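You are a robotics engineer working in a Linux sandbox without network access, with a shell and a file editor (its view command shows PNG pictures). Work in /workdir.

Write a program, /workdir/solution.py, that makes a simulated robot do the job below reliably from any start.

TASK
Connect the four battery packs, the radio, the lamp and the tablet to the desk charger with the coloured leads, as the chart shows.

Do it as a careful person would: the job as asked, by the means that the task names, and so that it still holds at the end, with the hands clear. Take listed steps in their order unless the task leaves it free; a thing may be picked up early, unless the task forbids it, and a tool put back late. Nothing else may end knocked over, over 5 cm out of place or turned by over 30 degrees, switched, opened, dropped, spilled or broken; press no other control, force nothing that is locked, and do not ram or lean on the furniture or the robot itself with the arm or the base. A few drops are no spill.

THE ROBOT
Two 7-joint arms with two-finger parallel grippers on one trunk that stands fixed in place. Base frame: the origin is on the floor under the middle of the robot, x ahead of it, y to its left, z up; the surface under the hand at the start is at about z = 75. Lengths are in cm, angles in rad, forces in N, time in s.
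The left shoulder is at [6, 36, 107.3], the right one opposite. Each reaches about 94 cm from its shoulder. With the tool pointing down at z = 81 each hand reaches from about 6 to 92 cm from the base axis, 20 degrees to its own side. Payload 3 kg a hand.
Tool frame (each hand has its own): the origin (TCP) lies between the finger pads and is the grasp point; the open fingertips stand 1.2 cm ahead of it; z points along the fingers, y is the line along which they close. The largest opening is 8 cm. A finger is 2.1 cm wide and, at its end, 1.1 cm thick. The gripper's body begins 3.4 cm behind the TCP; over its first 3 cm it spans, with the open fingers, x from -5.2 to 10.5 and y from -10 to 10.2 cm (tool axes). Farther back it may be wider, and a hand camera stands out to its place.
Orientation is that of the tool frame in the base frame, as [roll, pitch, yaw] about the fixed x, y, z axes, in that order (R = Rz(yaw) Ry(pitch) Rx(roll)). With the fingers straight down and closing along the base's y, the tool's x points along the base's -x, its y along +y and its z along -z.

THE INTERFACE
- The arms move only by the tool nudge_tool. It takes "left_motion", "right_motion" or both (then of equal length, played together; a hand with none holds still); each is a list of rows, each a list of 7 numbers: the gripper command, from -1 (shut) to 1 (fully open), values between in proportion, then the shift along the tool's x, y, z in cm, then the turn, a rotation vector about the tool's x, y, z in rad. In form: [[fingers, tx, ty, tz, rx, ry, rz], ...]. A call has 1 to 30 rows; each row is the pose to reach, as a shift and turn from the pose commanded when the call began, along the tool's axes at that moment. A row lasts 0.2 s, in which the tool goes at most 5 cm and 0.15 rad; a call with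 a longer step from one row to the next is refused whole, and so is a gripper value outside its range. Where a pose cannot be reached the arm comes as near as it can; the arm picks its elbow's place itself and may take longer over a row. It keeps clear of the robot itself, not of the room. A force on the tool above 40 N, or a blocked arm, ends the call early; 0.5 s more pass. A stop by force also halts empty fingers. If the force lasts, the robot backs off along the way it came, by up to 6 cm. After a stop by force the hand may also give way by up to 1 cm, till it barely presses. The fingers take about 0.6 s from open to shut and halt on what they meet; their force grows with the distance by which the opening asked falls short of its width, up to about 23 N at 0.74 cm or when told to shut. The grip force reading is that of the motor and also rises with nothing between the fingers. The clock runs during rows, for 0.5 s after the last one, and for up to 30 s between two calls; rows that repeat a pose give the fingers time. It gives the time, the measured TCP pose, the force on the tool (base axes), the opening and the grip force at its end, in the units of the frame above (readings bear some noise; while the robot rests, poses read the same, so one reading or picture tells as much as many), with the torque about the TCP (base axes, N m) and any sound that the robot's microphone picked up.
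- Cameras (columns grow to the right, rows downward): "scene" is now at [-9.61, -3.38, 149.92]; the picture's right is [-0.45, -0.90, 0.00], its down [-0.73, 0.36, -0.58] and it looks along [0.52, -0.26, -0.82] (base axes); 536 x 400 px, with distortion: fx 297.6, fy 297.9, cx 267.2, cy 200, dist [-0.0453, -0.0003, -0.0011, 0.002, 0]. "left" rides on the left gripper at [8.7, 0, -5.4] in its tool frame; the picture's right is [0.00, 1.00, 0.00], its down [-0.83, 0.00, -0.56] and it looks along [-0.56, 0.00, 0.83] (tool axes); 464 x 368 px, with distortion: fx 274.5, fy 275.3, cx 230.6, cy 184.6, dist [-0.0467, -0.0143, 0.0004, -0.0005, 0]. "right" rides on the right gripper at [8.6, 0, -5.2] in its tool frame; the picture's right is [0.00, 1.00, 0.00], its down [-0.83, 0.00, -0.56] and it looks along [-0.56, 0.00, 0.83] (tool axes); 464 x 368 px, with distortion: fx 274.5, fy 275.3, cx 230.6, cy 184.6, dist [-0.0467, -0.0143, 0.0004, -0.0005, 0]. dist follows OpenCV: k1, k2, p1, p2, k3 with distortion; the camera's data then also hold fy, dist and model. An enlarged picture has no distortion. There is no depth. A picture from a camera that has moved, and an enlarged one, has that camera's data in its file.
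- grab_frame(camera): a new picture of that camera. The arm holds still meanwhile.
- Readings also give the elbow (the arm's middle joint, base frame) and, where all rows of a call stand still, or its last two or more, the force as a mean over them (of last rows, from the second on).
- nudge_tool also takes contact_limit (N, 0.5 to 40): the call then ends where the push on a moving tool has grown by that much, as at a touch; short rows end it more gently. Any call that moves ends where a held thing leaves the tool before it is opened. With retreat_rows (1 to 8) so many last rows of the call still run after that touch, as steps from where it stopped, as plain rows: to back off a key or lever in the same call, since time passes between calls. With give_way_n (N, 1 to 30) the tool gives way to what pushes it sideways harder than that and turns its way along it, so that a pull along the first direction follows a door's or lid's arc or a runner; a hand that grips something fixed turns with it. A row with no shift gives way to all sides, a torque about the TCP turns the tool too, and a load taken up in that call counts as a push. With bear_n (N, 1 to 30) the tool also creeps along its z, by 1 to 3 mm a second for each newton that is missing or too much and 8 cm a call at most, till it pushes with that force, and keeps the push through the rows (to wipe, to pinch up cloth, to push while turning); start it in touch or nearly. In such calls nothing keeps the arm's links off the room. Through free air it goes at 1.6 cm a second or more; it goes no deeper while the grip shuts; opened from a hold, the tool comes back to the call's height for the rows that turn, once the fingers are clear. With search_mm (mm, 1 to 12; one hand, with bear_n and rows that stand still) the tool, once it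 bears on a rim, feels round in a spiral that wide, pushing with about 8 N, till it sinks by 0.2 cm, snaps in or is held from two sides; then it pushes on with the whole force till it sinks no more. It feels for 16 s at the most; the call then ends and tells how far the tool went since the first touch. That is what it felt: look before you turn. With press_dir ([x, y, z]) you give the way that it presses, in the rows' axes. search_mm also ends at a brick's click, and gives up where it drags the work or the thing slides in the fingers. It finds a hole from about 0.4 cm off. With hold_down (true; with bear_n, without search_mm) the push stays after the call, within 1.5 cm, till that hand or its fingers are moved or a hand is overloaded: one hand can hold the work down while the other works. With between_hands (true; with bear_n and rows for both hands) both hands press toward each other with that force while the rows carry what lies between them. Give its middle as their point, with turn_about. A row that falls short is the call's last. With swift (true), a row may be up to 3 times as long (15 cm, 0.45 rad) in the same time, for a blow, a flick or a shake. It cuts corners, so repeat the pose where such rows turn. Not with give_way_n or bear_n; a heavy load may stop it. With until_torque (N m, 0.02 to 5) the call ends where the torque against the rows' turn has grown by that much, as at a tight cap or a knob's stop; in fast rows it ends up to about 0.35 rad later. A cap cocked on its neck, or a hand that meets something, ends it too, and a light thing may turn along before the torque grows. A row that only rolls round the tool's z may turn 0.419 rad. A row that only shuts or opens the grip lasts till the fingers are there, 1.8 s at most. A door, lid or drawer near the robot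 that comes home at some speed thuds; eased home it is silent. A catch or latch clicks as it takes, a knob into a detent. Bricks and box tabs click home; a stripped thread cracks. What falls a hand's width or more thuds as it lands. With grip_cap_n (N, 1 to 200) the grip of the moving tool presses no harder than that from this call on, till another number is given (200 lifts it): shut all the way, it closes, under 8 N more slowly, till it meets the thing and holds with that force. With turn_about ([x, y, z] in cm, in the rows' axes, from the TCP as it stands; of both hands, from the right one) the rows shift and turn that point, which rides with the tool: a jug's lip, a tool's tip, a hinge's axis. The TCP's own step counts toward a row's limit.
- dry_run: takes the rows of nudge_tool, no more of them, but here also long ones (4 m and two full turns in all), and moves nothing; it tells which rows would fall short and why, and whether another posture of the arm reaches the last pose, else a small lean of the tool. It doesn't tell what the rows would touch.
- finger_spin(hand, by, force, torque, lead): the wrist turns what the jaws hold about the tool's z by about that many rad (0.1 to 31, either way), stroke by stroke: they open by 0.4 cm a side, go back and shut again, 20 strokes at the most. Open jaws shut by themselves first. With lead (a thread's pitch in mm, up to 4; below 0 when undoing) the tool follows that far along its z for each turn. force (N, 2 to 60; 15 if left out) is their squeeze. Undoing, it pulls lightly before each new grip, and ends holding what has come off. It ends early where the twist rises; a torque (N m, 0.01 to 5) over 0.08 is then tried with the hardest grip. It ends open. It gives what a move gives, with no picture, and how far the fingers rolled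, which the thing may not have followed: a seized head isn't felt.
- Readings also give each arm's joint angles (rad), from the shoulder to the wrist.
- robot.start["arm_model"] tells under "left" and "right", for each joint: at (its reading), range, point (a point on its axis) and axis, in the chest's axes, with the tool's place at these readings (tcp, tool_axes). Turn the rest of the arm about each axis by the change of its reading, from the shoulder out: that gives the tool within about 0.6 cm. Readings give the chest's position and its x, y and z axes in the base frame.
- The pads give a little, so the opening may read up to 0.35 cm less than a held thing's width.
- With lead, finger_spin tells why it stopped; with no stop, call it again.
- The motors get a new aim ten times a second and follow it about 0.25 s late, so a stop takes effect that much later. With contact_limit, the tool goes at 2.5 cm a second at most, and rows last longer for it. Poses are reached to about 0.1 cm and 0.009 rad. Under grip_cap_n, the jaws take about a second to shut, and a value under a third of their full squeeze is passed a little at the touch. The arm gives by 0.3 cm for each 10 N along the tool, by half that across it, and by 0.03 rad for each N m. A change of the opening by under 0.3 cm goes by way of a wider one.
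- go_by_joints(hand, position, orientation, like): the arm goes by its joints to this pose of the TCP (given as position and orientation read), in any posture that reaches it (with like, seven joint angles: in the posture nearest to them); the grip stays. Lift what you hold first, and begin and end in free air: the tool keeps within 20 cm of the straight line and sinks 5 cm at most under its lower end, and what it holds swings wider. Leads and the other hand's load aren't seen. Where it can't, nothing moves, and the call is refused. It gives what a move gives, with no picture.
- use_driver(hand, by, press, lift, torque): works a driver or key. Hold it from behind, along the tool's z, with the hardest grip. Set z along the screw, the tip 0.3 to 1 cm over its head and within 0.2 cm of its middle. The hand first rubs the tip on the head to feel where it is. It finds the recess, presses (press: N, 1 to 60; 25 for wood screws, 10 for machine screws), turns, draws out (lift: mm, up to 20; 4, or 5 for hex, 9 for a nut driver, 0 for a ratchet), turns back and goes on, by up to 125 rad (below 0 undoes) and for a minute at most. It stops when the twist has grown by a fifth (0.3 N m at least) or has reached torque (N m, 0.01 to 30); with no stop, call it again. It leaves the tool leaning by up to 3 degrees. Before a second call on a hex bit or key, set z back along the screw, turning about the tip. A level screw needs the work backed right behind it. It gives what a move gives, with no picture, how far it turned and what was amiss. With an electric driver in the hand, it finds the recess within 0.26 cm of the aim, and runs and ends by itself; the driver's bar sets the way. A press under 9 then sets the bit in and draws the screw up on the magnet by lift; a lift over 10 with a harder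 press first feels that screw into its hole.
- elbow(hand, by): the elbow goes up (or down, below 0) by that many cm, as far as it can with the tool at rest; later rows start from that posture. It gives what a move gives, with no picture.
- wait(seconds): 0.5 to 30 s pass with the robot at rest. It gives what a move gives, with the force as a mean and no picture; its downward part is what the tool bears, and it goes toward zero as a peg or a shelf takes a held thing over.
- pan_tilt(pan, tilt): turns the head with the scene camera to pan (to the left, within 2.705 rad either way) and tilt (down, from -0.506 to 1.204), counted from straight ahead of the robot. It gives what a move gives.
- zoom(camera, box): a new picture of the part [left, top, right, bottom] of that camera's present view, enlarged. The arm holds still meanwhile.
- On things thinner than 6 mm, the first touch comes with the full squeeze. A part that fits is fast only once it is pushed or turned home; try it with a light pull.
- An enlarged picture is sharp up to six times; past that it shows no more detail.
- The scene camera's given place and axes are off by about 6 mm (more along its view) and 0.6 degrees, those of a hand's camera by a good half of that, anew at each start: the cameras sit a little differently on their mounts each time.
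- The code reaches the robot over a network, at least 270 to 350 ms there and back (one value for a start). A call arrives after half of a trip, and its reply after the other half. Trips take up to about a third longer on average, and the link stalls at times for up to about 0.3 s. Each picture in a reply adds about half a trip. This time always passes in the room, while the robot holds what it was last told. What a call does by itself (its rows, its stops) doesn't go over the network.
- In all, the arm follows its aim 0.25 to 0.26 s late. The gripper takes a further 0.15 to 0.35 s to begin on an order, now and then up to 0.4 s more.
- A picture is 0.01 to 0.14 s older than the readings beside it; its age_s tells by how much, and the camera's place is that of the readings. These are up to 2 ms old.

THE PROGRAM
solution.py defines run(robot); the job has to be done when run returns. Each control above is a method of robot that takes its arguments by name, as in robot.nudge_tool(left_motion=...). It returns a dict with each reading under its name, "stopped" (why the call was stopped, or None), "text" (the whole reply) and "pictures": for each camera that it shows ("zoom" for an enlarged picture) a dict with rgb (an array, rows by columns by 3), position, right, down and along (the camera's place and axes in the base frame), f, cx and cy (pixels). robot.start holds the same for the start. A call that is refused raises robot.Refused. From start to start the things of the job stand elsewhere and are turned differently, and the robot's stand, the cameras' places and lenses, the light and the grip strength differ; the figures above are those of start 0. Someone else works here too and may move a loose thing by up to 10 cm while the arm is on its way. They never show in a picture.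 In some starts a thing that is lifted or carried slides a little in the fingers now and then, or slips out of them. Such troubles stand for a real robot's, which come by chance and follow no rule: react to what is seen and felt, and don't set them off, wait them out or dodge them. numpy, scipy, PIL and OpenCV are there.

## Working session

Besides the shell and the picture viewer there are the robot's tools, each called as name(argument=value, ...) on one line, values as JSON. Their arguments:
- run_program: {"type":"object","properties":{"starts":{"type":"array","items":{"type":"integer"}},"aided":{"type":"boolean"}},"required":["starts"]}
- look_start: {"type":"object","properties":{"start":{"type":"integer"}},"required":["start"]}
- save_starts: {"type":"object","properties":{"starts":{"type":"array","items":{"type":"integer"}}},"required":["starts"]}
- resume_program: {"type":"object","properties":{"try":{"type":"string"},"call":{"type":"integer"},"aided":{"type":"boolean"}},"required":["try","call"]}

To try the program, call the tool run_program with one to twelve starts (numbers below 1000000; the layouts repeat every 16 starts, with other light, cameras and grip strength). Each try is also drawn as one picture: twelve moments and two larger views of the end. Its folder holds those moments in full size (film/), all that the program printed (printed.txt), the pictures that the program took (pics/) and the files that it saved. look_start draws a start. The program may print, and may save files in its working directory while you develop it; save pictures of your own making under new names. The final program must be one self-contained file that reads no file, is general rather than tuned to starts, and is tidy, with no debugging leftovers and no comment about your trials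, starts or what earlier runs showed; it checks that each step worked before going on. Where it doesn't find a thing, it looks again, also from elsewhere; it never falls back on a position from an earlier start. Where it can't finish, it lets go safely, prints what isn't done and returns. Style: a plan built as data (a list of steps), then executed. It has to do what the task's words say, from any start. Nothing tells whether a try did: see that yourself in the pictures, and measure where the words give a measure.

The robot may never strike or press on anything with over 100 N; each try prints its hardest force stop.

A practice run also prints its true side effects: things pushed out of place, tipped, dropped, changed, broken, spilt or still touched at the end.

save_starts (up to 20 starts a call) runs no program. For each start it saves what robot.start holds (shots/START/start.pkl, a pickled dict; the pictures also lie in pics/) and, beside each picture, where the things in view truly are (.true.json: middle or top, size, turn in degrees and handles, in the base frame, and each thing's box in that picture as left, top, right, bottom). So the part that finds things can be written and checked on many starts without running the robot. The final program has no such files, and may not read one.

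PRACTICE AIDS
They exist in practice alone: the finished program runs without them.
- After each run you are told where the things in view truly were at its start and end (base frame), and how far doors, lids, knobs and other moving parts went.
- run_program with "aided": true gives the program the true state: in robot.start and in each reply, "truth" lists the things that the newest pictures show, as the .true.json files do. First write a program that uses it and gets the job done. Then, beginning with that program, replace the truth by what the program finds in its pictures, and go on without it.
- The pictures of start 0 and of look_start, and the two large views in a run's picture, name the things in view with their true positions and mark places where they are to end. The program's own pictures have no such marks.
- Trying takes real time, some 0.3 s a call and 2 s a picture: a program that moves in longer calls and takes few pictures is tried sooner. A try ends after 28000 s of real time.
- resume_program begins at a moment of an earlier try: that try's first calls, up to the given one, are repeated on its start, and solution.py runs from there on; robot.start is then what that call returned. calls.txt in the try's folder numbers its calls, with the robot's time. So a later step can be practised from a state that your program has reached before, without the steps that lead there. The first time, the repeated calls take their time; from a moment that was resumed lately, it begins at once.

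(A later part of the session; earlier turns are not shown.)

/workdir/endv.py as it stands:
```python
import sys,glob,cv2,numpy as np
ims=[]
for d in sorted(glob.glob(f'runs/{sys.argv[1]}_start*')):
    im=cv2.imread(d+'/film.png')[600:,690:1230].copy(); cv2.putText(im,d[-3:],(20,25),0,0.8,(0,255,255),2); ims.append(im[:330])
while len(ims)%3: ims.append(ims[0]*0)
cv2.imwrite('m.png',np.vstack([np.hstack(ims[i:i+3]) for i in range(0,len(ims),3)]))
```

run_program(starts=[416,417,418,419,420,421,422,423,424,425,426,427])

```text
start 416: the program ran to its end; ended at 1478 s after 627 calls; force stops 1, the hardest at 40 N; side effects: none; picture: runs/043_start416/film.png
truly, at the start (base frame, cm): yellow charging lead middle [34.5, 1.0, 75.2]; yellow barrel plug middle [46.7, 2.2, 75.5], turned -95.0 degrees; yellow barrel plug middle [46.3, -2.6, 75.5], turned -95.0 degrees; black charging lead middle [41.4, -8.7, 75.2]; black barrel plug middle [52.7, -3.7, 75.5], turned -77.0 degrees; black barrel plug middle [53.8, -8.4, 75.5], turned -77.0 degrees; red charging lead middle [37.9, -17.7, 75.2]; red barrel plug middle [49.4, -13.0, 75.5], turned -79.0 degrees; red barrel plug middle [50.1, -17.8, 75.5], turned -80.0 degrees; blue charging lead middle [32.5, -24.7, 75.3]; blue barrel plug middle [44.0, -26.0, 75.5], turned -111.0 degrees; blue barrel plug middle [44.0, -30.7, 75.5], turned -111.0 degrees; green charging lead middle [41.9, -33.6, 75.2]; green flat plug middle [54.1, -35.8, 75.4], turned -111.0 degrees; green small plug middle [52.2, -40.2, 75.4], turned -112.0 degrees; orange charging lead middle [33.3, -44.0, 75.2]
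truly, at the end (base frame, cm): yellow charging lead middle [44.8, -13.3, 76.9]; yellow barrel plug middle [55.3, -20.3, 78.5], turned -90.0 degrees; yellow barrel plug middle [55.3, -6.5, 78.6], turned -90.0 degrees; black charging lead middle [44.1, -5.7, 76.6]; black barrel plug middle [55.3, 0.3, 78.6], turned -90.0 degrees; black barrel plug middle [55.3, -14.5, 78.6], turned -90.0 degrees; red charging lead middle [44.5, -13.6, 76.7]; red barrel plug middle [55.3, -3.1, 78.6], turned -90.0 degrees; red barrel plug middle [55.3, -23.2, 78.5], turned -90.0 degrees; blue charging lead middle [45.5, -7.3, 77.5]; blue barrel plug middle [55.3, -17.4, 78.6], turned -90.0 degrees; blue barrel plug middle [55.3, 3.7, 78.5], turned -90.0 degrees; green charging lead middle [45.9, -46.6, 76.5]; green flat plug middle [55.3, -32.9, 78.6], turned -89.0 degrees; green small plug middle [55.2, -60.7, 78.6], turned -90.0 degrees; orange charging lead middle [45.1, -39.5, 76.8]
All leads are connected.

start 417: the program ran to its end; ended at 1576 s after 669 calls; force stops 0; side effects: none; picture: runs/043_start417/film.png
truly, at the start (base frame, cm): yellow charging lead middle [43.0, 9.7, 75.2]; yellow barrel plug middle [55.3, 9.3, 75.5], turned -103.0 degrees; yellow barrel plug middle [54.2, 4.6, 75.5], turned -103.0 degrees; black charging lead middle [44.7, -13.6, 75.3]; black barrel plug middle [54.5, -6.2, 75.5], turned -63.0 degrees; black barrel plug middle [56.7, -10.5, 75.5], turned -63.0 degrees; red charging lead middle [33.1, -19.1, 75.3]; red barrel plug middle [45.1, -14.5, 75.5], turned -75.0 degrees; red barrel plug middle [44.5, -19.1, 75.6], turned -69.0 degrees; blue charging lead middle [41.2, -23.9, 75.3]; blue barrel plug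 middle [52.0, -20.5, 75.5], turned -86.0 degrees; blue barrel plug middle [54.2, -24.5, 75.5], turned -83.0 degrees; green charging lead middle [40.3, -37.5, 75.2]; green flat plug middle [52.5, -35.7, 75.4], turned -93.0 degrees; green small plug middle [52.1, -40.5, 75.4], turned -93.0 degrees; orange charging lead middle [35.2, -54.0, 75.2]
truly, at the end (base frame, cm): yellow charging lead middle [44.8, -12.9, 76.8]; yellow barrel plug middle [55.3, -20.3, 78.6], turned -90.0 degrees; yellow barrel plug middle [55.3, -6.5, 78.6], turned -90.0 degrees; black charging lead middle [44.0, -6.1, 76.5]; black barrel plug middle [55.3, 0.3, 78.5], turned -90.0 degrees; black barrel plug middle [55.3, -14.5, 78.6], turned -90.0 degrees; red charging lead middle [44.4, -13.3, 76.9]; red barrel plug middle [55.3, -3.1, 78.5], turned -90.0 degrees; red barrel plug middle [55.3, -23.2, 78.6], turned -90.0 degrees; blue charging lead middle [46.4, -7.3, 76.9]; blue barrel plug middle [55.3, -17.4, 78.6], turned -90.0 degrees; blue barrel plug middle [55.3, 3.7, 78.6], turned -90.0 degrees; green charging lead middle [45.9, -46.5, 76.8]; green flat plug middle [55.3, -32.9, 78.6], turned -90.0 degrees; green small plug middle [55.2, -60.7, 78.6], turned -90.0 degrees; orange charging lead middle [45.1, -39.4, 76.7]
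All leads are connected.

start 418: the program ran to its end; ended at 2408 s after 932 calls; force stops 0; side effects: none; picture: runs/043_start418/film.png
truly, at the start (base frame, cm): yellow charging lead middle [48.9, 5.9, 75.2]; yellow barrel plug middle [60.7, 9.4, 75.5], turned -85.0 degrees; yellow barrel plug middle [61.1, 4.6, 75.5], turned -85.0 degrees; black charging lead middle [56.6, 0.9, 75.2]; black barrel plug middle [69.1, 2.8, 75.5], turned -106.0 degrees; black barrel plug middle [67.8, -1.9, 75.5], turned -106.0 degrees; red charging lead middle [57.1, -18.4, 75.2]; red barrel plug middle [66.8, -10.9, 75.5], turned -64.0 degrees; red barrel plug middle [69.0, -15.2, 75.5], turned -64.0 degrees; blue charging lead middle [56.5, -33.5, 75.6]; blue barrel plug middle [66.7, -26.7, 75.5], turned -72.0 degrees; blue barrel plug middle [68.2, -31.3, 75.5], turned -72.0 degrees; green charging lead middle [50.0, -29.6, 75.2]; green flat plug middle [61.7, -33.3, 75.4], turned -118.0 degrees; green small plug middle [59.3, -37.4, 75.4], turned -118.0 degrees; orange charging lead middle [45.2, -42.3, 75.2]
truly, at the end (base frame, cm): yellow charging lead middle [60.0, -9.2, 76.8]; yellow barrel plug middle [70.3, -15.3, 78.5], turned -90.0 degrees; yellow barrel plug middle [70.3, -1.5, 78.6], turned -90.0 degrees; black charging lead middle [59.0, -3.2, 76.3]; black barrel plug middle [70.3, 5.3, 78.5], turned -90.0 degrees; black barrel plug middle [70.3, -9.5, 78.5], turned -90.0 degrees; red charging lead middle [59.7, -8.6, 76.5]; red barrel plug middle [70.3, 1.9, 78.6], turned -90.0 degrees; red barrel plug middle [70.3, -18.2, 78.6], turned -90.0 degrees; blue charging lead middle [66.8, -9.5, 78.8]; blue barrel plug middle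 [70.3, -12.5, 78.5], turned -85.0 degrees; blue barrel plug middle [70.0, 8.3, 78.6], turned -77.0 degrees; green charging lead middle [66.9, -35.9, 78.7]; green flat plug middle [70.2, -27.7, 78.5], turned -97.0 degrees; green small plug middle [70.1, -55.2, 78.6], turned -106.0 degrees; orange charging lead middle [60.2, -34.4, 76.4]
Not plugged in, or not fully: pack 1, tablet

start 419: the program ran to its end; ended at 1436 s after 588 calls; force stops 0; side effects: none; picture: runs/043_start419/film.png
truly, at the start (base frame, cm): yellow charging lead middle [44.7, 19.7, 75.4]; yellow barrel plug middle [57.0, 20.3, 75.5], turned -97.0 degrees; yellow barrel plug middle [56.4, 15.7, 75.5], turned -105.0 degrees; black charging lead middle [44.4, 14.0, 75.2]; black barrel plug middle [55.2, 8.4, 75.5], turned -122.0 degrees; black barrel plug middle [52.4, 4.6, 75.5], turned -126.0 degrees; red charging lead middle [40.2, 0.6, 75.2]; red barrel plug middle [52.5, -0.3, 75.5], turned -106.0 degrees; red barrel plug middle [51.2, -5.0, 75.5], turned -106.0 degrees; blue charging lead middle [45.3, -9.3, 75.2]; blue barrel plug middle [57.6, -10.1, 75.5], turned -105.0 degrees; blue barrel plug middle [56.4, -14.7, 75.5], turned -105.0 degrees; green charging lead middle [35.9, -25.0, 75.3]; green flat plug middle [46.5, -19.0, 75.4], turned -68.0 degrees; green small plug middle [48.2, -23.4, 75.4], turned -72.0 degrees; orange charging lead middle [37.5, -30.3, 75.2]
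truly, at the end (base frame, cm): yellow charging lead middle [50.1, 2.4, 76.7]; yellow barrel plug middle [60.3, -5.3, 78.6], turned -91.0 degrees; yellow barrel plug middle [60.3, 8.5, 78.5], turned -90.0 degrees; black charging lead middle [48.9, 8.4, 76.4]; black barrel plug middle [60.3, 15.3, 78.6], turned -90.0 degrees; black barrel plug middle [60.3, 0.5, 78.5], turned -91.0 degrees; red charging lead middle [49.4, 1.9, 76.5]; red barrel plug middle [60.3, 11.9, 78.5], turned -90.0 degrees; red barrel plug middle [60.3, -8.2, 78.6], turned -92.0 degrees; blue charging lead middle [51.3, 8.1, 77.1]; blue barrel plug middle [60.3, -2.4, 78.6], turned -91.0 degrees; blue barrel plug middle [60.3, 18.7, 78.5], turned -91.0 degrees; green charging lead middle [51.0, -31.6, 76.7]; green flat plug middle [60.3, -17.9, 78.6], turned -90.0 degrees; green small plug middle [60.2, -45.7, 78.6], turned -90.0 degrees; orange charging lead middle [50.2, -24.6, 76.5]
All leads are connected.

start 420: the program ran to its end; ended at 1680 s after 668 calls; force stops 0; side effects: none; picture: runs/043_start420/film.png
truly, at the start (base frame, cm): yellow charging lead middle [48.3, -2.7, 75.2]; yellow barrel plug middle [60.3, 0.4, 75.5], turned -86.0 degrees; yellow barrel plug middle [60.6, -4.4, 75.5], turned -86.0 degrees; black charging lead middle [50.5, -10.8, 75.2]; black barrel plug middle [62.7, -9.7, 75.5], turned -96.0 degrees; black barrel plug middle [62.2, -14.5, 75.5], turned -96.0 degrees; red charging lead middle [50.4, -20.7, 75.2]; red barrel plug middle [62.6, -21.7, 75.5], turned -106.0 degrees; red barrel plug middle [61.3, -26.3, 75.5], turned -106.0 degrees; blue charging lead middle [48.4, -29.2, 75.2]; blue barrel plug middle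 [61.0, -30.0, 75.5], turned -95.0 degrees; blue barrel plug middle [59.3, -33.6, 75.5], turned -102.0 degrees; green charging lead middle [51.3, -38.4, 75.2]; green flat plug middle [63.5, -40.7, 75.4], turned -107.0 degrees; green small plug middle [61.5, -44.9, 75.4], turned -113.0 degrees; orange charging lead middle [45.8, -57.5, 75.4]
truly, at the end (base frame, cm): yellow charging lead middle [60.0, -18.3, 76.8]; yellow barrel plug middle [70.3, -25.3, 78.5], turned -90.0 degrees; yellow barrel plug middle [70.3, -11.5, 78.6], turned -90.0 degrees; black charging lead middle [58.9, -11.8, 76.4]; black barrel plug middle [70.3, -4.7, 78.5], turned -90.0 degrees; black barrel plug middle [70.3, -19.5, 78.6], turned -90.0 degrees; red charging lead middle [59.5, -18.5, 76.5]; red barrel plug middle [70.3, -8.1, 78.5], turned -90.0 degrees; red barrel plug middle [70.3, -28.2, 78.6], turned -90.0 degrees; blue charging lead middle [61.3, -11.9, 77.2]; blue barrel plug middle [70.3, -22.4, 78.6], turned -90.0 degrees; blue barrel plug middle [70.3, -1.3, 78.6], turned -90.0 degrees; green charging lead middle [61.0, -51.6, 76.4]; green flat plug middle [70.3, -37.9, 78.6], turned -89.0 degrees; green small plug middle [70.2, -65.7, 78.6], turned -90.0 degrees; orange charging lead middle [60.2, -44.4, 76.9]
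All leads are connected.

start 421: the program ran to its end; ended at 1455 s after 576 calls; force stops 0; side effects: none; picture: runs/043_start421/film.png
truly, at the start (base frame, cm): yellow charging lead middle [33.9, -7.7, 75.2]; yellow barrel plug middle [46.2, -8.1, 75.6], turned -106.0 degrees; yellow barrel plug middle [45.0, -13.1, 75.6], turned -99.0 degrees; black charging lead middle [47.1, -8.5, 75.2]; black barrel plug middle [58.5, -3.6, 75.5], turned -78.0 degrees; black barrel plug middle [59.4, -8.3, 75.5], turned -78.0 degrees; red charging lead middle [45.7, -16.5, 75.2]; red barrel plug middle [57.7, -13.8, 75.5], turned -89.0 degrees; red barrel plug middle [57.8, -18.6, 75.5], turned -89.0 degrees; blue charging lead middle [40.7, -25.0, 75.2]; blue barrel plug middle [52.4, -28.8, 75.5], turned -120.0 degrees; blue barrel plug middle [50.0, -33.0, 75.5], turned -120.0 degrees; green charging lead middle [41.6, -48.5, 75.2]; green flat plug middle [52.2, -42.2, 75.4], turned -70.0 degrees; green small plug middle [53.7, -46.8, 75.4], turned -70.0 degrees; orange charging lead middle [46.0, -56.1, 75.2]
truly, at the end (base frame, cm): yellow charging lead middle [49.9, -18.5, 76.8]; yellow barrel plug middle [60.3, -25.3, 78.5], turned -90.0 degrees; yellow barrel plug middle [60.3, -11.5, 78.6], turned -89.0 degrees; black charging lead middle [48.9, -11.4, 76.5]; black barrel plug middle [60.3, -4.7, 78.5], turned -90.0 degrees; black barrel plug middle [60.3, -19.5, 78.5], turned -90.0 degrees; red charging lead middle [49.5, -18.0, 76.4]; red barrel plug middle [60.3, -8.1, 78.6], turned -89.0 degrees; red barrel plug middle [60.3, -28.2, 78.6], turned -91.0 degrees; blue charging lead middle [51.3, -11.9, 77.3]; blue barrel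 plug middle [60.3, -22.4, 78.6], turned -90.0 degrees; blue barrel plug middle [60.3, -1.3, 78.6], turned -90.0 degrees; green charging lead middle [50.9, -51.6, 76.7]; green flat plug middle [60.3, -37.9, 78.6], turned -90.0 degrees; green small plug middle [60.2, -65.7, 78.6], turned -90.0 degrees; orange charging lead middle [50.2, -44.4, 76.5]
All leads are connected.

start 422: the program ran to its end; ended at 1432 s after 582 calls; force stops 0; side effects: none; picture: runs/043_start422/film.png
truly, at the start (base frame, cm): yellow charging lead middle [36.6, 10.0, 75.2]; yellow barrel plug middle [48.9, 8.7, 75.5], turned -108.0 degrees; yellow barrel plug middle [47.4, 4.1, 75.5], turned -108.0 degrees; black charging lead middle [46.7, -5.4, 75.2]; black barrel plug middle [58.8, -2.9, 75.5], turned -90.0 degrees; black barrel plug middle [58.9, -7.7, 75.5], turned -90.0 degrees; red charging lead middle [42.4, -13.7, 75.2]; red barrel plug middle [54.6, -13.0, 75.5], turned -98.0 degrees; red barrel plug middle [54.0, -17.7, 75.5], turned -98.0 degrees; blue charging lead middle [44.2, -31.3, 75.3]; blue barrel plug middle [55.6, -27.1, 75.5], turned -81.0 degrees; blue barrel plug middle [56.4, -31.9, 75.5], turned -81.0 degrees; green charging lead middle [35.3, -27.2, 75.2]; green flat plug middle [47.3, -24.3, 75.4], turned -87.0 degrees; green small plug middle [47.4, -29.1, 75.4], turned -87.0 degrees; orange charging lead middle [43.8, -42.3, 75.2]
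truly, at the end (base frame, cm): yellow charging lead middle [49.8, -8.2, 76.9]; yellow barrel plug middle [60.3, -15.3, 78.6], turned -90.0 degrees; yellow barrel plug middle [60.3, -1.5, 78.6], turned -90.0 degrees; black charging lead middle [48.9, -2.0, 76.5]; black barrel plug middle [60.3, 5.3, 78.6], turned -90.0 degrees; black barrel plug middle [60.3, -9.4, 78.6], turned -91.0 degrees; red charging lead middle [49.9, -8.5, 76.8]; red barrel plug middle [60.3, 1.9, 78.6], turned -90.0 degrees; red barrel plug middle [60.3, -18.2, 78.6], turned -90.0 degrees; blue charging lead middle [50.5, -2.3, 78.4]; blue barrel plug middle [60.3, -12.4, 78.6], turned -91.0 degrees; blue barrel plug middle [60.3, 8.7, 78.6], turned -90.0 degrees; green charging lead middle [51.0, -42.3, 76.7]; green flat plug middle [60.3, -27.9, 78.6], turned -90.0 degrees; green small plug middle [60.2, -55.7, 78.6], turned -91.0 degrees; orange charging lead middle [50.1, -34.3, 76.7]
All leads are connected.

start 423: the program ran to its end; ended at 1536 s after 630 calls; force stops 0; side effects: none; picture: runs/043_start423/film.png
truly, at the start (base frame, cm): yellow charging lead middle [46.7, 17.1, 75.4]; yellow barrel plug middle [57.7, 23.2, 75.5], turned -69.0 degrees; yellow barrel plug middle [58.5, 18.6, 75.5], turned -75.0 degrees; black charging lead middle [45.7, 8.6, 75.4]; black barrel plug middle [57.7, 7.3, 75.5], turned -104.0 degrees; black barrel plug middle [56.7, 2.7, 75.5], turned -106.0 degrees; red charging lead middle [40.8, -5.7, 75.2]; red barrel plug middle [52.3, -2.4, 75.5], turned -84.0 degrees; red barrel plug middle [53.1, -4.8, 75.5], turned -80.0 degrees; blue charging lead middle [40.7, -11.1, 75.4]; blue barrel plug middle [53.1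, -10.5, 75.5], turned -97.0 degrees; blue barrel plug middle [52.2, -15.2, 75.5], turned -101.0 degrees; green charging lead middle [41.9, -18.4, 75.2]; green flat plug middle [54.1, -20.4, 75.4], turned -110.0 degrees; green small plug middle [52.3, -24.8, 75.4], turned -110.0 degrees; orange charging lead middle [46.5, -28.3, 75.2]
truly, at the end (base frame, cm): yellow charging lead middle [49.3, 3.3, 77.6]; yellow barrel plug middle [60.3, -5.3, 78.5], turned -90.0 degrees; yellow barrel plug middle [60.3, 8.5, 78.6], turned -91.0 degrees; black charging lead middle [49.2, 9.4, 76.5]; black barrel plug middle [60.3, 15.3, 78.6], turned -90.0 degrees; black barrel plug middle [60.3, 0.5, 78.5], turned -90.0 degrees; red charging lead middle [49.5, 1.5, 76.7]; red barrel plug middle [60.3, 11.9, 78.6], turned -90.0 degrees; red barrel plug middle [60.3, -8.2, 78.6], turned -91.0 degrees; blue charging lead middle [51.6, 7.8, 76.7]; blue barrel plug middle [60.3, -2.4, 78.5], turned -90.0 degrees; blue barrel plug middle [60.3, 18.7, 78.6], turned -90.0 degrees; green charging lead middle [51.0, -31.6, 76.6]; green flat plug middle [60.3, -17.9, 78.5], turned -90.0 degrees; green small plug middle [60.2, -45.7, 78.6], turned -90.0 degrees; orange charging lead middle [50.8, -24.7, 76.3]
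All leads are connected.

start 424: the program ran to its end; ended at 1791 s after 738 calls; force stops 0; side effects: none; picture: runs/043_start424/film.png
truly, at the start (base frame, cm): yellow charging lead middle [45.0, 11.6, 75.3]; yellow barrel plug middle [56.6, 15.7, 75.5], turned -82.0 degrees; yellow barrel plug middle [57.3, 11.0, 75.6], turned -82.0 degrees; black charging lead middle [40.8, -6.2, 74.9]; black barrel plug middle [53.5, -3.3, 75.5], turned -87.0 degrees; black barrel plug middle [52.1, -9.6, 75.6], turned -89.0 degrees; red charging lead middle [54.6, 7.0, 75.2]; red barrel plug middle [66.4, 3.5, 75.5], turned -118.0 degrees; red barrel plug middle [64.1, -0.8, 75.5], turned -118.0 degrees; blue charging lead middle [51.9, -9.0, 75.2]; blue barrel plug middle [64.0, -8.4, 75.5], turned -101.0 degrees; blue barrel plug middle [63.7, -13.4, 75.5], turned -96.0 degrees; green charging lead middle [51.9, -22.8, 75.3]; green flat plug middle [62.9, -19.6, 75.4], turned -97.0 degrees; green small plug middle [64.8, -24.5, 75.4], turned -87.0 degrees; orange charging lead middle [44.6, -24.9, 75.2]
truly, at the end (base frame, cm): yellow charging lead middle [59.0, 2.6, 76.5]; yellow barrel plug middle [70.3, 8.5, 78.6], turned -90.0 degrees; yellow barrel plug middle [70.3, -5.3, 78.6], turned -90.0 degrees; black charging lead middle [59.7, 9.1, 77.3]; black barrel plug middle [70.3, 0.5, 78.6], turned -89.0 degrees; black barrel plug middle [70.2, 15.3, 78.7], turned -90.0 degrees; red charging lead middle [59.6, 1.7, 76.4]; red barrel plug middle [70.3, 11.9, 78.6], turned -90.0 degrees; red barrel plug middle [70.3, -8.2, 78.6], turned -90.0 degrees; blue charging lead middle [62.3, 8.5, 77.1]; blue barrel plug middle [70.3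, -2.4, 78.6], turned -91.0 degrees; blue barrel plug middle [70.3, 18.8, 78.6], turned -93.0 degrees; green charging lead middle [61.0, -31.6, 76.5]; green flat plug middle [70.3, -17.9, 78.6], turned -90.0 degrees; green small plug middle [70.2, -45.7, 78.6], turned -90.0 degrees; orange charging lead middle [60.3, -24.3, 76.6]
All leads are connected.

start 425: the program ran to its end; ended at 1728 s after 684 calls; force stops 0; side effects: none; picture: runs/043_start425/film.png
truly, at the start (base frame, cm): yellow charging lead middle [37.3, -2.3, 75.2]; yellow barrel plug middle [49.3, 0.3, 75.5], turned -89.0 degrees; yellow barrel plug middle [49.4, -4.5, 75.5], turned -89.0 degrees; black charging lead middle [46.1, -8.2, 75.2]; black barrel plug middle [58.2, -6.0, 75.5], turned -91.0 degrees; black barrel plug middle [58.2, -10.8, 75.5], turned -91.0 degrees; red charging lead middle [45.6, -16.2, 75.2]; red barrel plug middle [57.9, -16.5, 75.5], turned -103.0 degrees; red barrel plug middle [56.9, -21.2, 75.5], turned -103.0 degrees; blue charging lead middle [45.6, -31.0, 75.2]; blue barrel plug middle [56.5, -25.3, 75.5], turned -74.0 degrees; blue barrel plug middle [57.8, -29.9, 75.5], turned -74.0 degrees; green charging lead middle [45.9, -46.1, 75.4]; green flat plug middle [56.5, -39.8, 75.5], turned -69.0 degrees; green small plug middle [57.6, -43.6, 75.5], turned -74.0 degrees; orange charging lead middle [46.1, -46.2, 75.4]
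truly, at the end (base frame, cm): yellow charging lead middle [49.8, -18.3, 76.9]; yellow barrel plug middle [60.3, -25.3, 78.5], turned -90.0 degrees; yellow barrel plug middle [60.3, -11.5, 78.6], turned -90.0 degrees; black charging lead middle [49.0, -11.0, 76.6]; black barrel plug middle [60.3, -4.7, 78.6], turned -90.0 degrees; black barrel plug middle [60.3, -19.5, 78.6], turned -90.0 degrees; red charging lead middle [49.5, -18.6, 76.7]; red barrel plug middle [60.3, -8.1, 78.6], turned -90.0 degrees; red barrel plug middle [60.3, -28.2, 78.6], turned -90.0 degrees; blue charging lead middle [51.2, -12.5, 77.2]; blue barrel plug middle [60.3, -22.4, 78.6], turned -90.0 degrees; blue barrel plug middle [60.3, -1.3, 78.6], turned -90.0 degrees; green charging lead middle [51.3, -52.3, 76.7]; green flat plug middle [60.3, -37.9, 78.5], turned -90.0 degrees; green small plug middle [60.2, -65.7, 78.6], turned -90.0 degrees; orange charging lead middle [50.3, -44.2, 76.3]
All leads are connected.

start 426: the program ran to its end; ended at 1667 s after 678 calls; force stops 0; side effects: none; picture: runs/043_start426/film.png
truly, at the start (base frame, cm): yellow charging lead middle [48.3, 24.4, 75.2]; yellow barrel plug middle [60.3, 21.8, 75.5], turned -113.0 degrees; yellow barrel plug middle [58.4, 17.4, 75.5], turned -113.0 degrees; black charging lead middle [44.7, 3.1, 75.3]; black barrel plug middle [53.6, 12.1, 75.5], turned -54.0 degrees; black barrel plug middle [56.0, 7.4, 75.5], turned -57.0 degrees; red charging lead middle [41.3, 1.0, 75.5]; red barrel plug middle [52.7, -2.1, 75.6], turned -103.0 degrees; red barrel plug middle [52.9, 4.0, 75.6], turned -67.0 degrees; blue charging lead middle [46.9, -18.4, 75.2]; blue barrel plug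 middle [59.2, -19.1, 75.5], turned -105.0 degrees; blue barrel plug middle [58.0, -23.8, 75.5], turned -105.0 degrees; green charging lead middle [38.8, -18.4, 75.3]; green flat plug middle [51.1, -19.3, 75.4], turned -105.0 degrees; green small plug middle [49.6, -23.9, 75.4], turned -105.0 degrees; orange charging lead middle [47.4, -39.2, 75.2]
truly, at the end (base frame, cm): yellow charging lead middle [50.1, 2.2, 76.5]; yellow barrel plug middle [60.3, -5.3, 78.5], turned -90.0 degrees; yellow barrel plug middle [60.3, 8.5, 78.6], turned -90.0 degrees; black charging lead middle [49.2, 9.4, 76.4]; black barrel plug middle [60.3, 15.3, 78.6], turned -90.0 degrees; black barrel plug middle [60.3, 0.6, 78.6], turned -91.0 degrees; red charging lead middle [50.2, 0.3, 76.5]; red barrel plug middle [60.3, -8.2, 78.6], turned 90.0 degrees; red barrel plug middle [60.3, 11.8, 78.6], turned -87.0 degrees; blue charging lead middle [50.3, 7.6, 77.5]; blue barrel plug middle [60.3, -2.4, 78.6], turned -90.0 degrees; blue barrel plug middle [60.3, 18.7, 78.6], turned -90.0 degrees; green charging lead middle [51.0, -31.5, 76.7]; green flat plug middle [60.3, -17.9, 78.6], turned -90.0 degrees; green small plug middle [60.2, -45.7, 78.6], turned -90.0 degrees; orange charging lead middle [50.1, -24.3, 76.5]
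All leads are connected.

start 427: the program ran to its end; ended at 1531 s after 626 calls; force stops 0; side effects: none; picture: runs/043_start427/film.png
truly, at the start (base frame, cm): yellow charging lead middle [43.7, -6.4, 75.2]; yellow barrel plug middle [54.4, -0.4, 75.5], turned -72.0 degrees; yellow barrel plug middle [55.9, -4.9, 75.5], turned -72.0 degrees; black charging lead middle [45.5, -18.4, 75.2]; black barrel plug middle [56.3, -12.4, 75.5], turned -72.0 degrees; black barrel plug middle [57.8, -16.9, 75.5], turned -72.0 degrees; red charging lead middle [43.3, -30.5, 75.2]; red barrel plug middle [52.5, -22.2, 75.5], turned -59.0 degrees; red barrel plug middle [54.6, -26.4, 75.5], turned -66.0 degrees; blue charging lead middle [45.6, -37.3, 75.2]; blue barrel plug middle [56.6, -31.8, 75.5], turned -73.0 degrees; blue barrel plug middle [57.9, -36.5, 75.5], turned -80.0 degrees; green charging lead middle [44.9, -44.1, 75.2]; green flat plug middle [56.6, -40.2, 75.4], turned -83.0 degrees; green small plug middle [57.1, -45.0, 75.4], turned -83.0 degrees; orange charging lead middle [46.6, -57.3, 75.2]
truly, at the end (base frame, cm): yellow charging lead middle [49.8, -18.2, 76.9]; yellow barrel plug middle [60.3, -25.3, 78.6], turned -90.0 degrees; yellow barrel plug middle [60.3, -11.5, 78.6], turned -90.0 degrees; black charging lead middle [48.9, -12.2, 76.4]; black barrel plug middle [60.3, -4.7, 78.6], turned -90.0 degrees; black barrel plug middle [60.3, -19.5, 78.6], turned -90.0 degrees; red charging lead middle [49.7, -18.3, 76.7]; red barrel plug middle [60.3, -8.1, 78.6], turned -90.0 degrees; red barrel plug middle [60.3, -28.2, 78.6], turned -90.0 degrees; blue charging lead middle [51.3, -12.0, 77.2]; blue barrel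 plug middle [60.3, -22.4, 78.6], turned -90.0 degrees; blue barrel plug middle [60.3, -1.3, 78.5], turned -90.0 degrees; green charging lead middle [51.0, -51.6, 76.7]; green flat plug middle [60.3, -37.9, 78.6], turned -90.0 degrees; green small plug middle [60.2, -65.7, 78.6], turned -90.0 degrees; orange charging lead middle [50.2, -44.4, 76.5]
All leads are connected.
```

```bash
cd /workdir; python endv.py 043; cat runs/043_start418/printed.txt; ls runs/043_start418 | head; ls runs/043_start418/pics | wc -l; for s in runs/043_start*; do echo $s; cat $s/printed.txt; done
```

```text
Not plugged in, or not fully: pack 1, tablet
calls.txt
film
film.png
pics
printed.txt
solution.py
302
runs/043_start416
All leads are connected.
runs/043_start417
All leads are connected.
runs/043_start418
Not plugged in, or not fully: pack 1, tablet
runs/043_start419
All leads are connected.
runs/043_start420
All leads are connected.
runs/043_start421
All leads are connected.
runs/043_start422
All leads are connected.
runs/043_start423
All leads are connected.
runs/043_start424
All leads are connected.
runs/043_start425
All leads are connected.
runs/043_start426
All leads are connected.
runs/043_start427
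All leads are connected.
```

View /workdir/m.png

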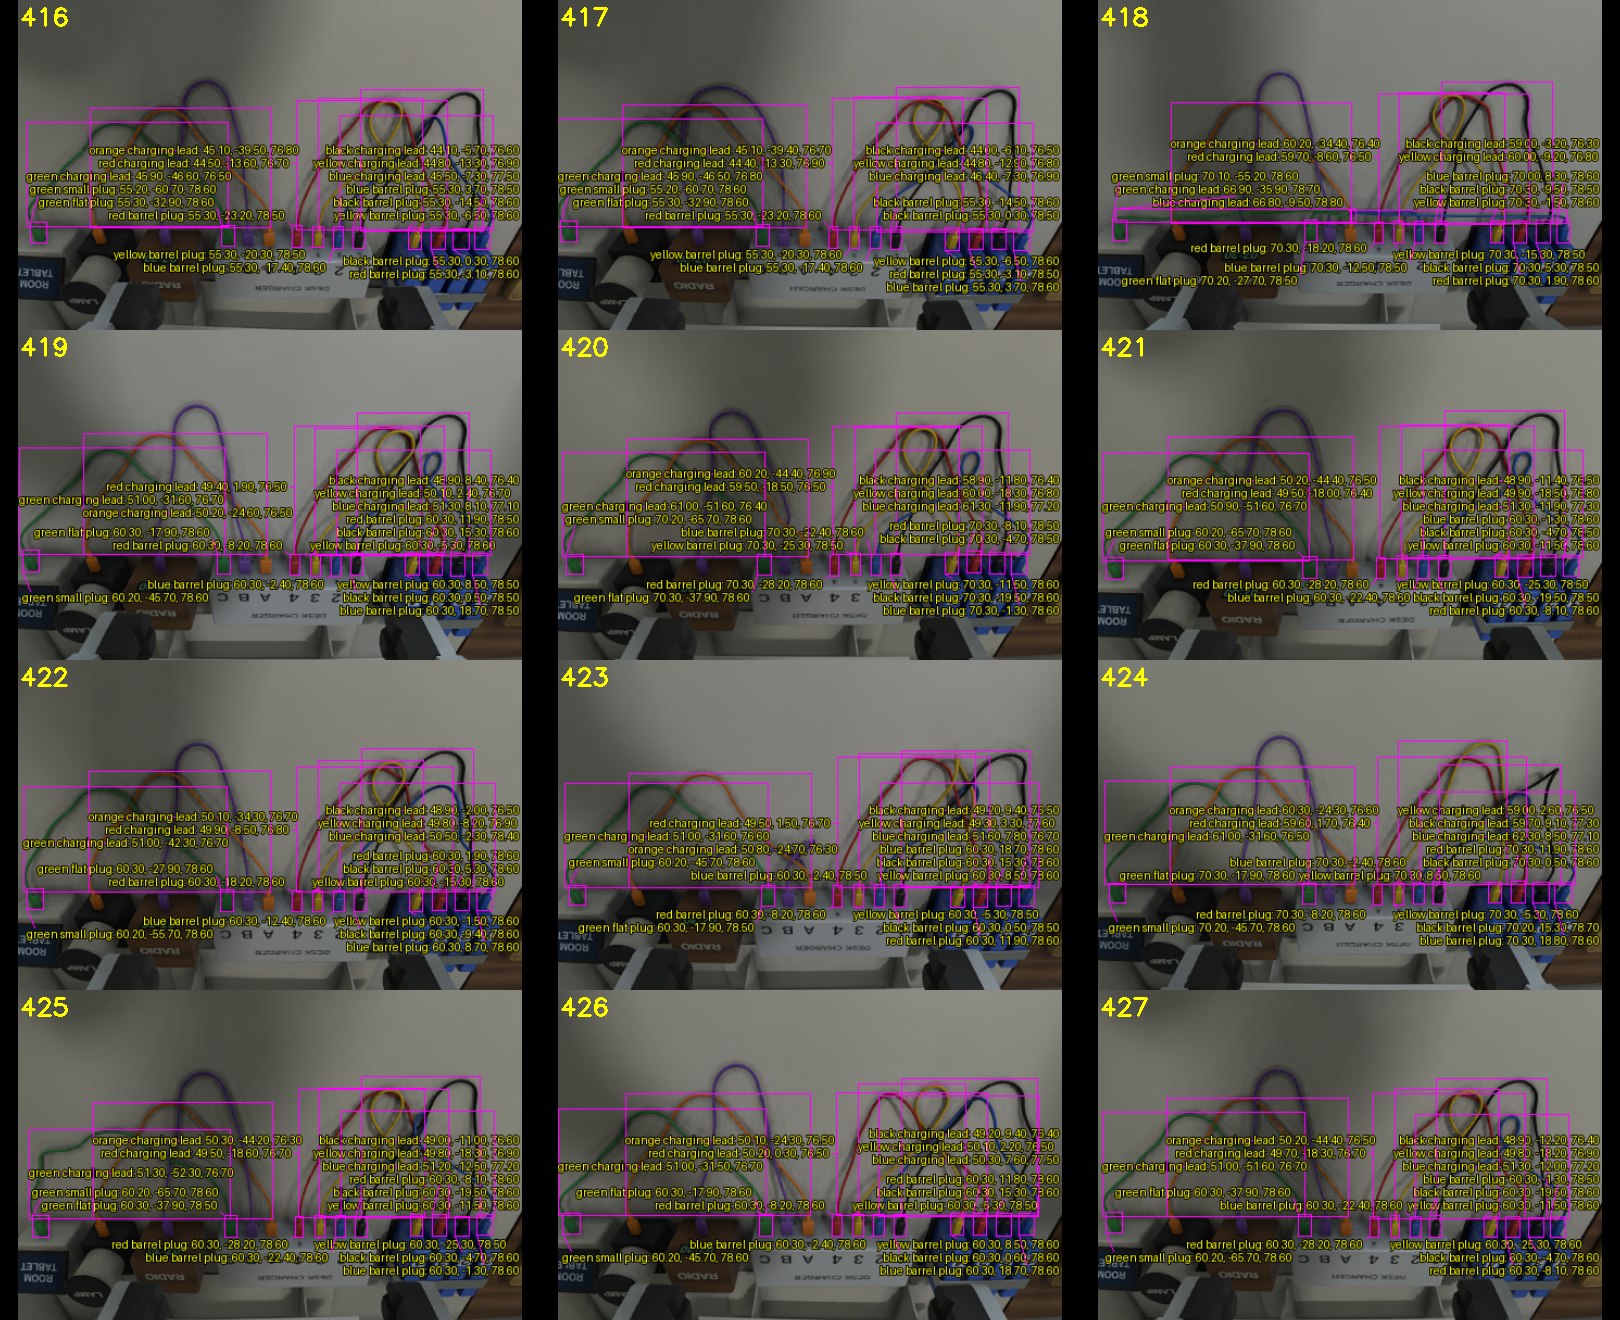

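View /workdir/runs/043_start418/film.png

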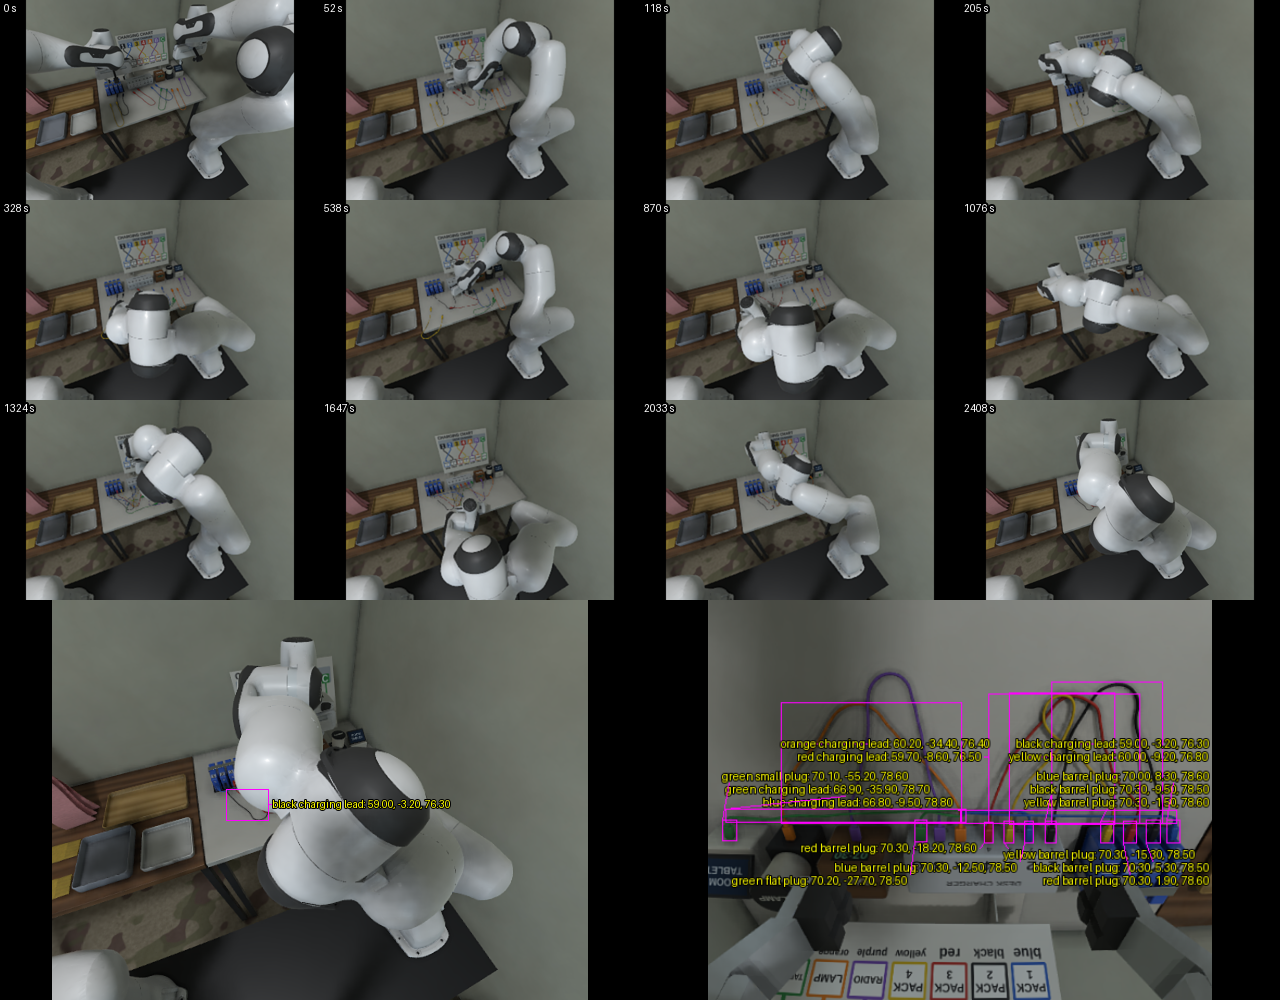

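```bash
cd /workdir && cat sh.py; ls runs/043_start418/pics | grep png | awk '{printf "%s ", $0}' | cut -c1-3000; echo; head -5 runs/043_start418/calls.txt | cut -c1-300; grep -c . runs/043_start418/calls.txt
```

```text
# sh.py run cols gain n...
import sys
from dev import *
d,cols,gain=sys.argv[1],int(sys.argv[2]),float(sys.argv[3]); ims=[]
for n in sys.argv[4:]:
    dd,n=(n.split(':') if ':' in n else (d,n))
    im=np.clip(cv2.imread(picfile(dd,int(n)))*gain,0,255).astype(np.uint8)
    cv2.putText(im,str(n),(3,16),0,0.6,(0,255,255),2); ims.append(im)
while len(ims)%cols: ims.append(np.zeros_like(ims[0]))
H=max(i.shape[0] for i in ims);W=max(i.shape[1] for i in ims)
ims=[np.pad(i,((0,H-i.shape[0]),(0,W-i.shape[1]),(0,0))) for i in ims]
cv2.imwrite('m.png',np.vstack([np.hstack(ims[i:i+cols]) for i in range(0,len(ims),cols)]))
000_left.png 000_right.png 000_scene.png 004_right.png 008_zoom.png 018_zoom.png 020_zoom.png 023_zoom.png 035_zoom.png 041_zoom.png 047_zoom.png 052_zoom.png 065_zoom.png 068_zoom.png 070_zoom.png 073_zoom.png 077_zoom.png 081_right.png 084_right.png 086_right.png 089_zoom.png 092_zoom.png 109_zoom.png 115_zoom.png 132_zoom.png 134_zoom.png 155_zoom.png 157_zoom.png 176_right.png 179_right.png 181_right.png 184_right.png 186_zoom.png 190_zoom.png 200_zoom.png 214_right.png 216_zoom.png 225_zoom.png 235_zoom.png 246_right.png 248_zoom.png 250_right.png 265_zoom.png 267_right.png 282_zoom.png 293_zoom.png 308_zoom.png 319_right.png 321_zoom.png 323_right.png 338_zoom.png 340_right.png 355_zoom.png 357_zoom.png 370_zoom.png 389_right.png 391_zoom.png 402_zoom.png 412_zoom.png 422_right.png 424_zoom.png 426_zoom.png 436_zoom.png 447_right.png 449_zoom.png 453_zoom.png 462_zoom.png 473_right.png 475_zoom.png 477_zoom.png 488_zoom.png 501_right.png 503_zoom.png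 509_zoom.png 519_zoom.png 529_right.png 531_zoom.png 533_zoom.png 543_zoom.png 553_right.png 555_zoom.png 557_zoom.png 569_zoom.png 579_right.png 581_zoom.png 583_right.png 586_right.png 588_right.png 590_zoom.png 592_zoom.png 601_zoom.png 611_zoom.png 614_zoom.png 629_zoom.png 639_zoom.png 645_zoom.png 661_right.png 679_zoom.png 683_zoom.png 707_right.png 730_zoom.png 732_zoom.png 738_zoom.png 761_right.png 774_zoom.png 776_zoom.png 797_right.png 814_zoom.png 816_zoom.png 825_zoom.png 838_zoom.png 840_zoom.png 843_zoom.png 845_zoom.png 847_zoom.png 872_zoom.png 874_zoom.png 876_zoom.png 878_zoom.png 880_zoom.png 898_zoom.png 900_zoom.png 902_zoom.png 904_zoom.png 906_zoom.png 908_zoom.png 910_zoom.png 912_right.png 914_right.png 916_right.png 918_right.png 920_right.png 922_right.png 924_zoom.png 926_zoom.png 936_zoom.png 949_zoom.png 951_zoom.png 953_zoom.png 955_zoom.png 957_zoom.png 973_zoom.png 975_zoom.png 977_zoom.png 979_zoom.png 981_zoom.png 991_zoom.png 993_zoom.png 995_zoom.png 997_zoom.png 999_zoom.png 

1 4.6 s nudge_tool
2 7.7 s nudge_tool
3 8.1 s grab_frame
4 11.4 s nudge_tool
5 13.9 s nudge_tool
932
```

```bash
cd /workdir && ls runs/043_start418/pics | grep png | tail -22 | tr '\n' ' '; python - <<'E'
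import cv2,numpy as np,glob
d='runs/043_start418/pics/'
def m(ns,cols,gain=1.6,out='m.png'):
    ims=[]
    for n in ns:
        f=glob.glob(d+f'{n:03d}_*.png')[0]
        im=np.clip(cv2.imread(f)*gain,0,255).astype(np.uint8); im=cv2.resize(im,(400,317)); cv2.putText(im,str(n),(3,16),0,0.6,(0,255,255),2); ims.append(im)
    while len(ims)%cols: ims.append(ims[0]*0)
    cv2.imwrite(out,np.vstack([np.hstack(ims[i:i+cols]) for i in range(0,len(ims),cols)]))
m([81,84,179,181,246,250,267,319,323,340,389,422,447,473,501,529],4)
m([553,579,581,583,586,588,590,611,639,661,707,730,761,797,914,918],4,out='m1.png')
E
```

```text
916_right.png 918_right.png 920_right.png 922_right.png 924_zoom.png 926_zoom.png 936_zoom.png 949_zoom.png 951_zoom.png 953_zoom.png 955_zoom.png 957_zoom.png 973_zoom.png 975_zoom.png 977_zoom.png 979_zoom.png 981_zoom.png 991_zoom.png 993_zoom.png 995_zoom.png 997_zoom.png 999_zoom.png 
```

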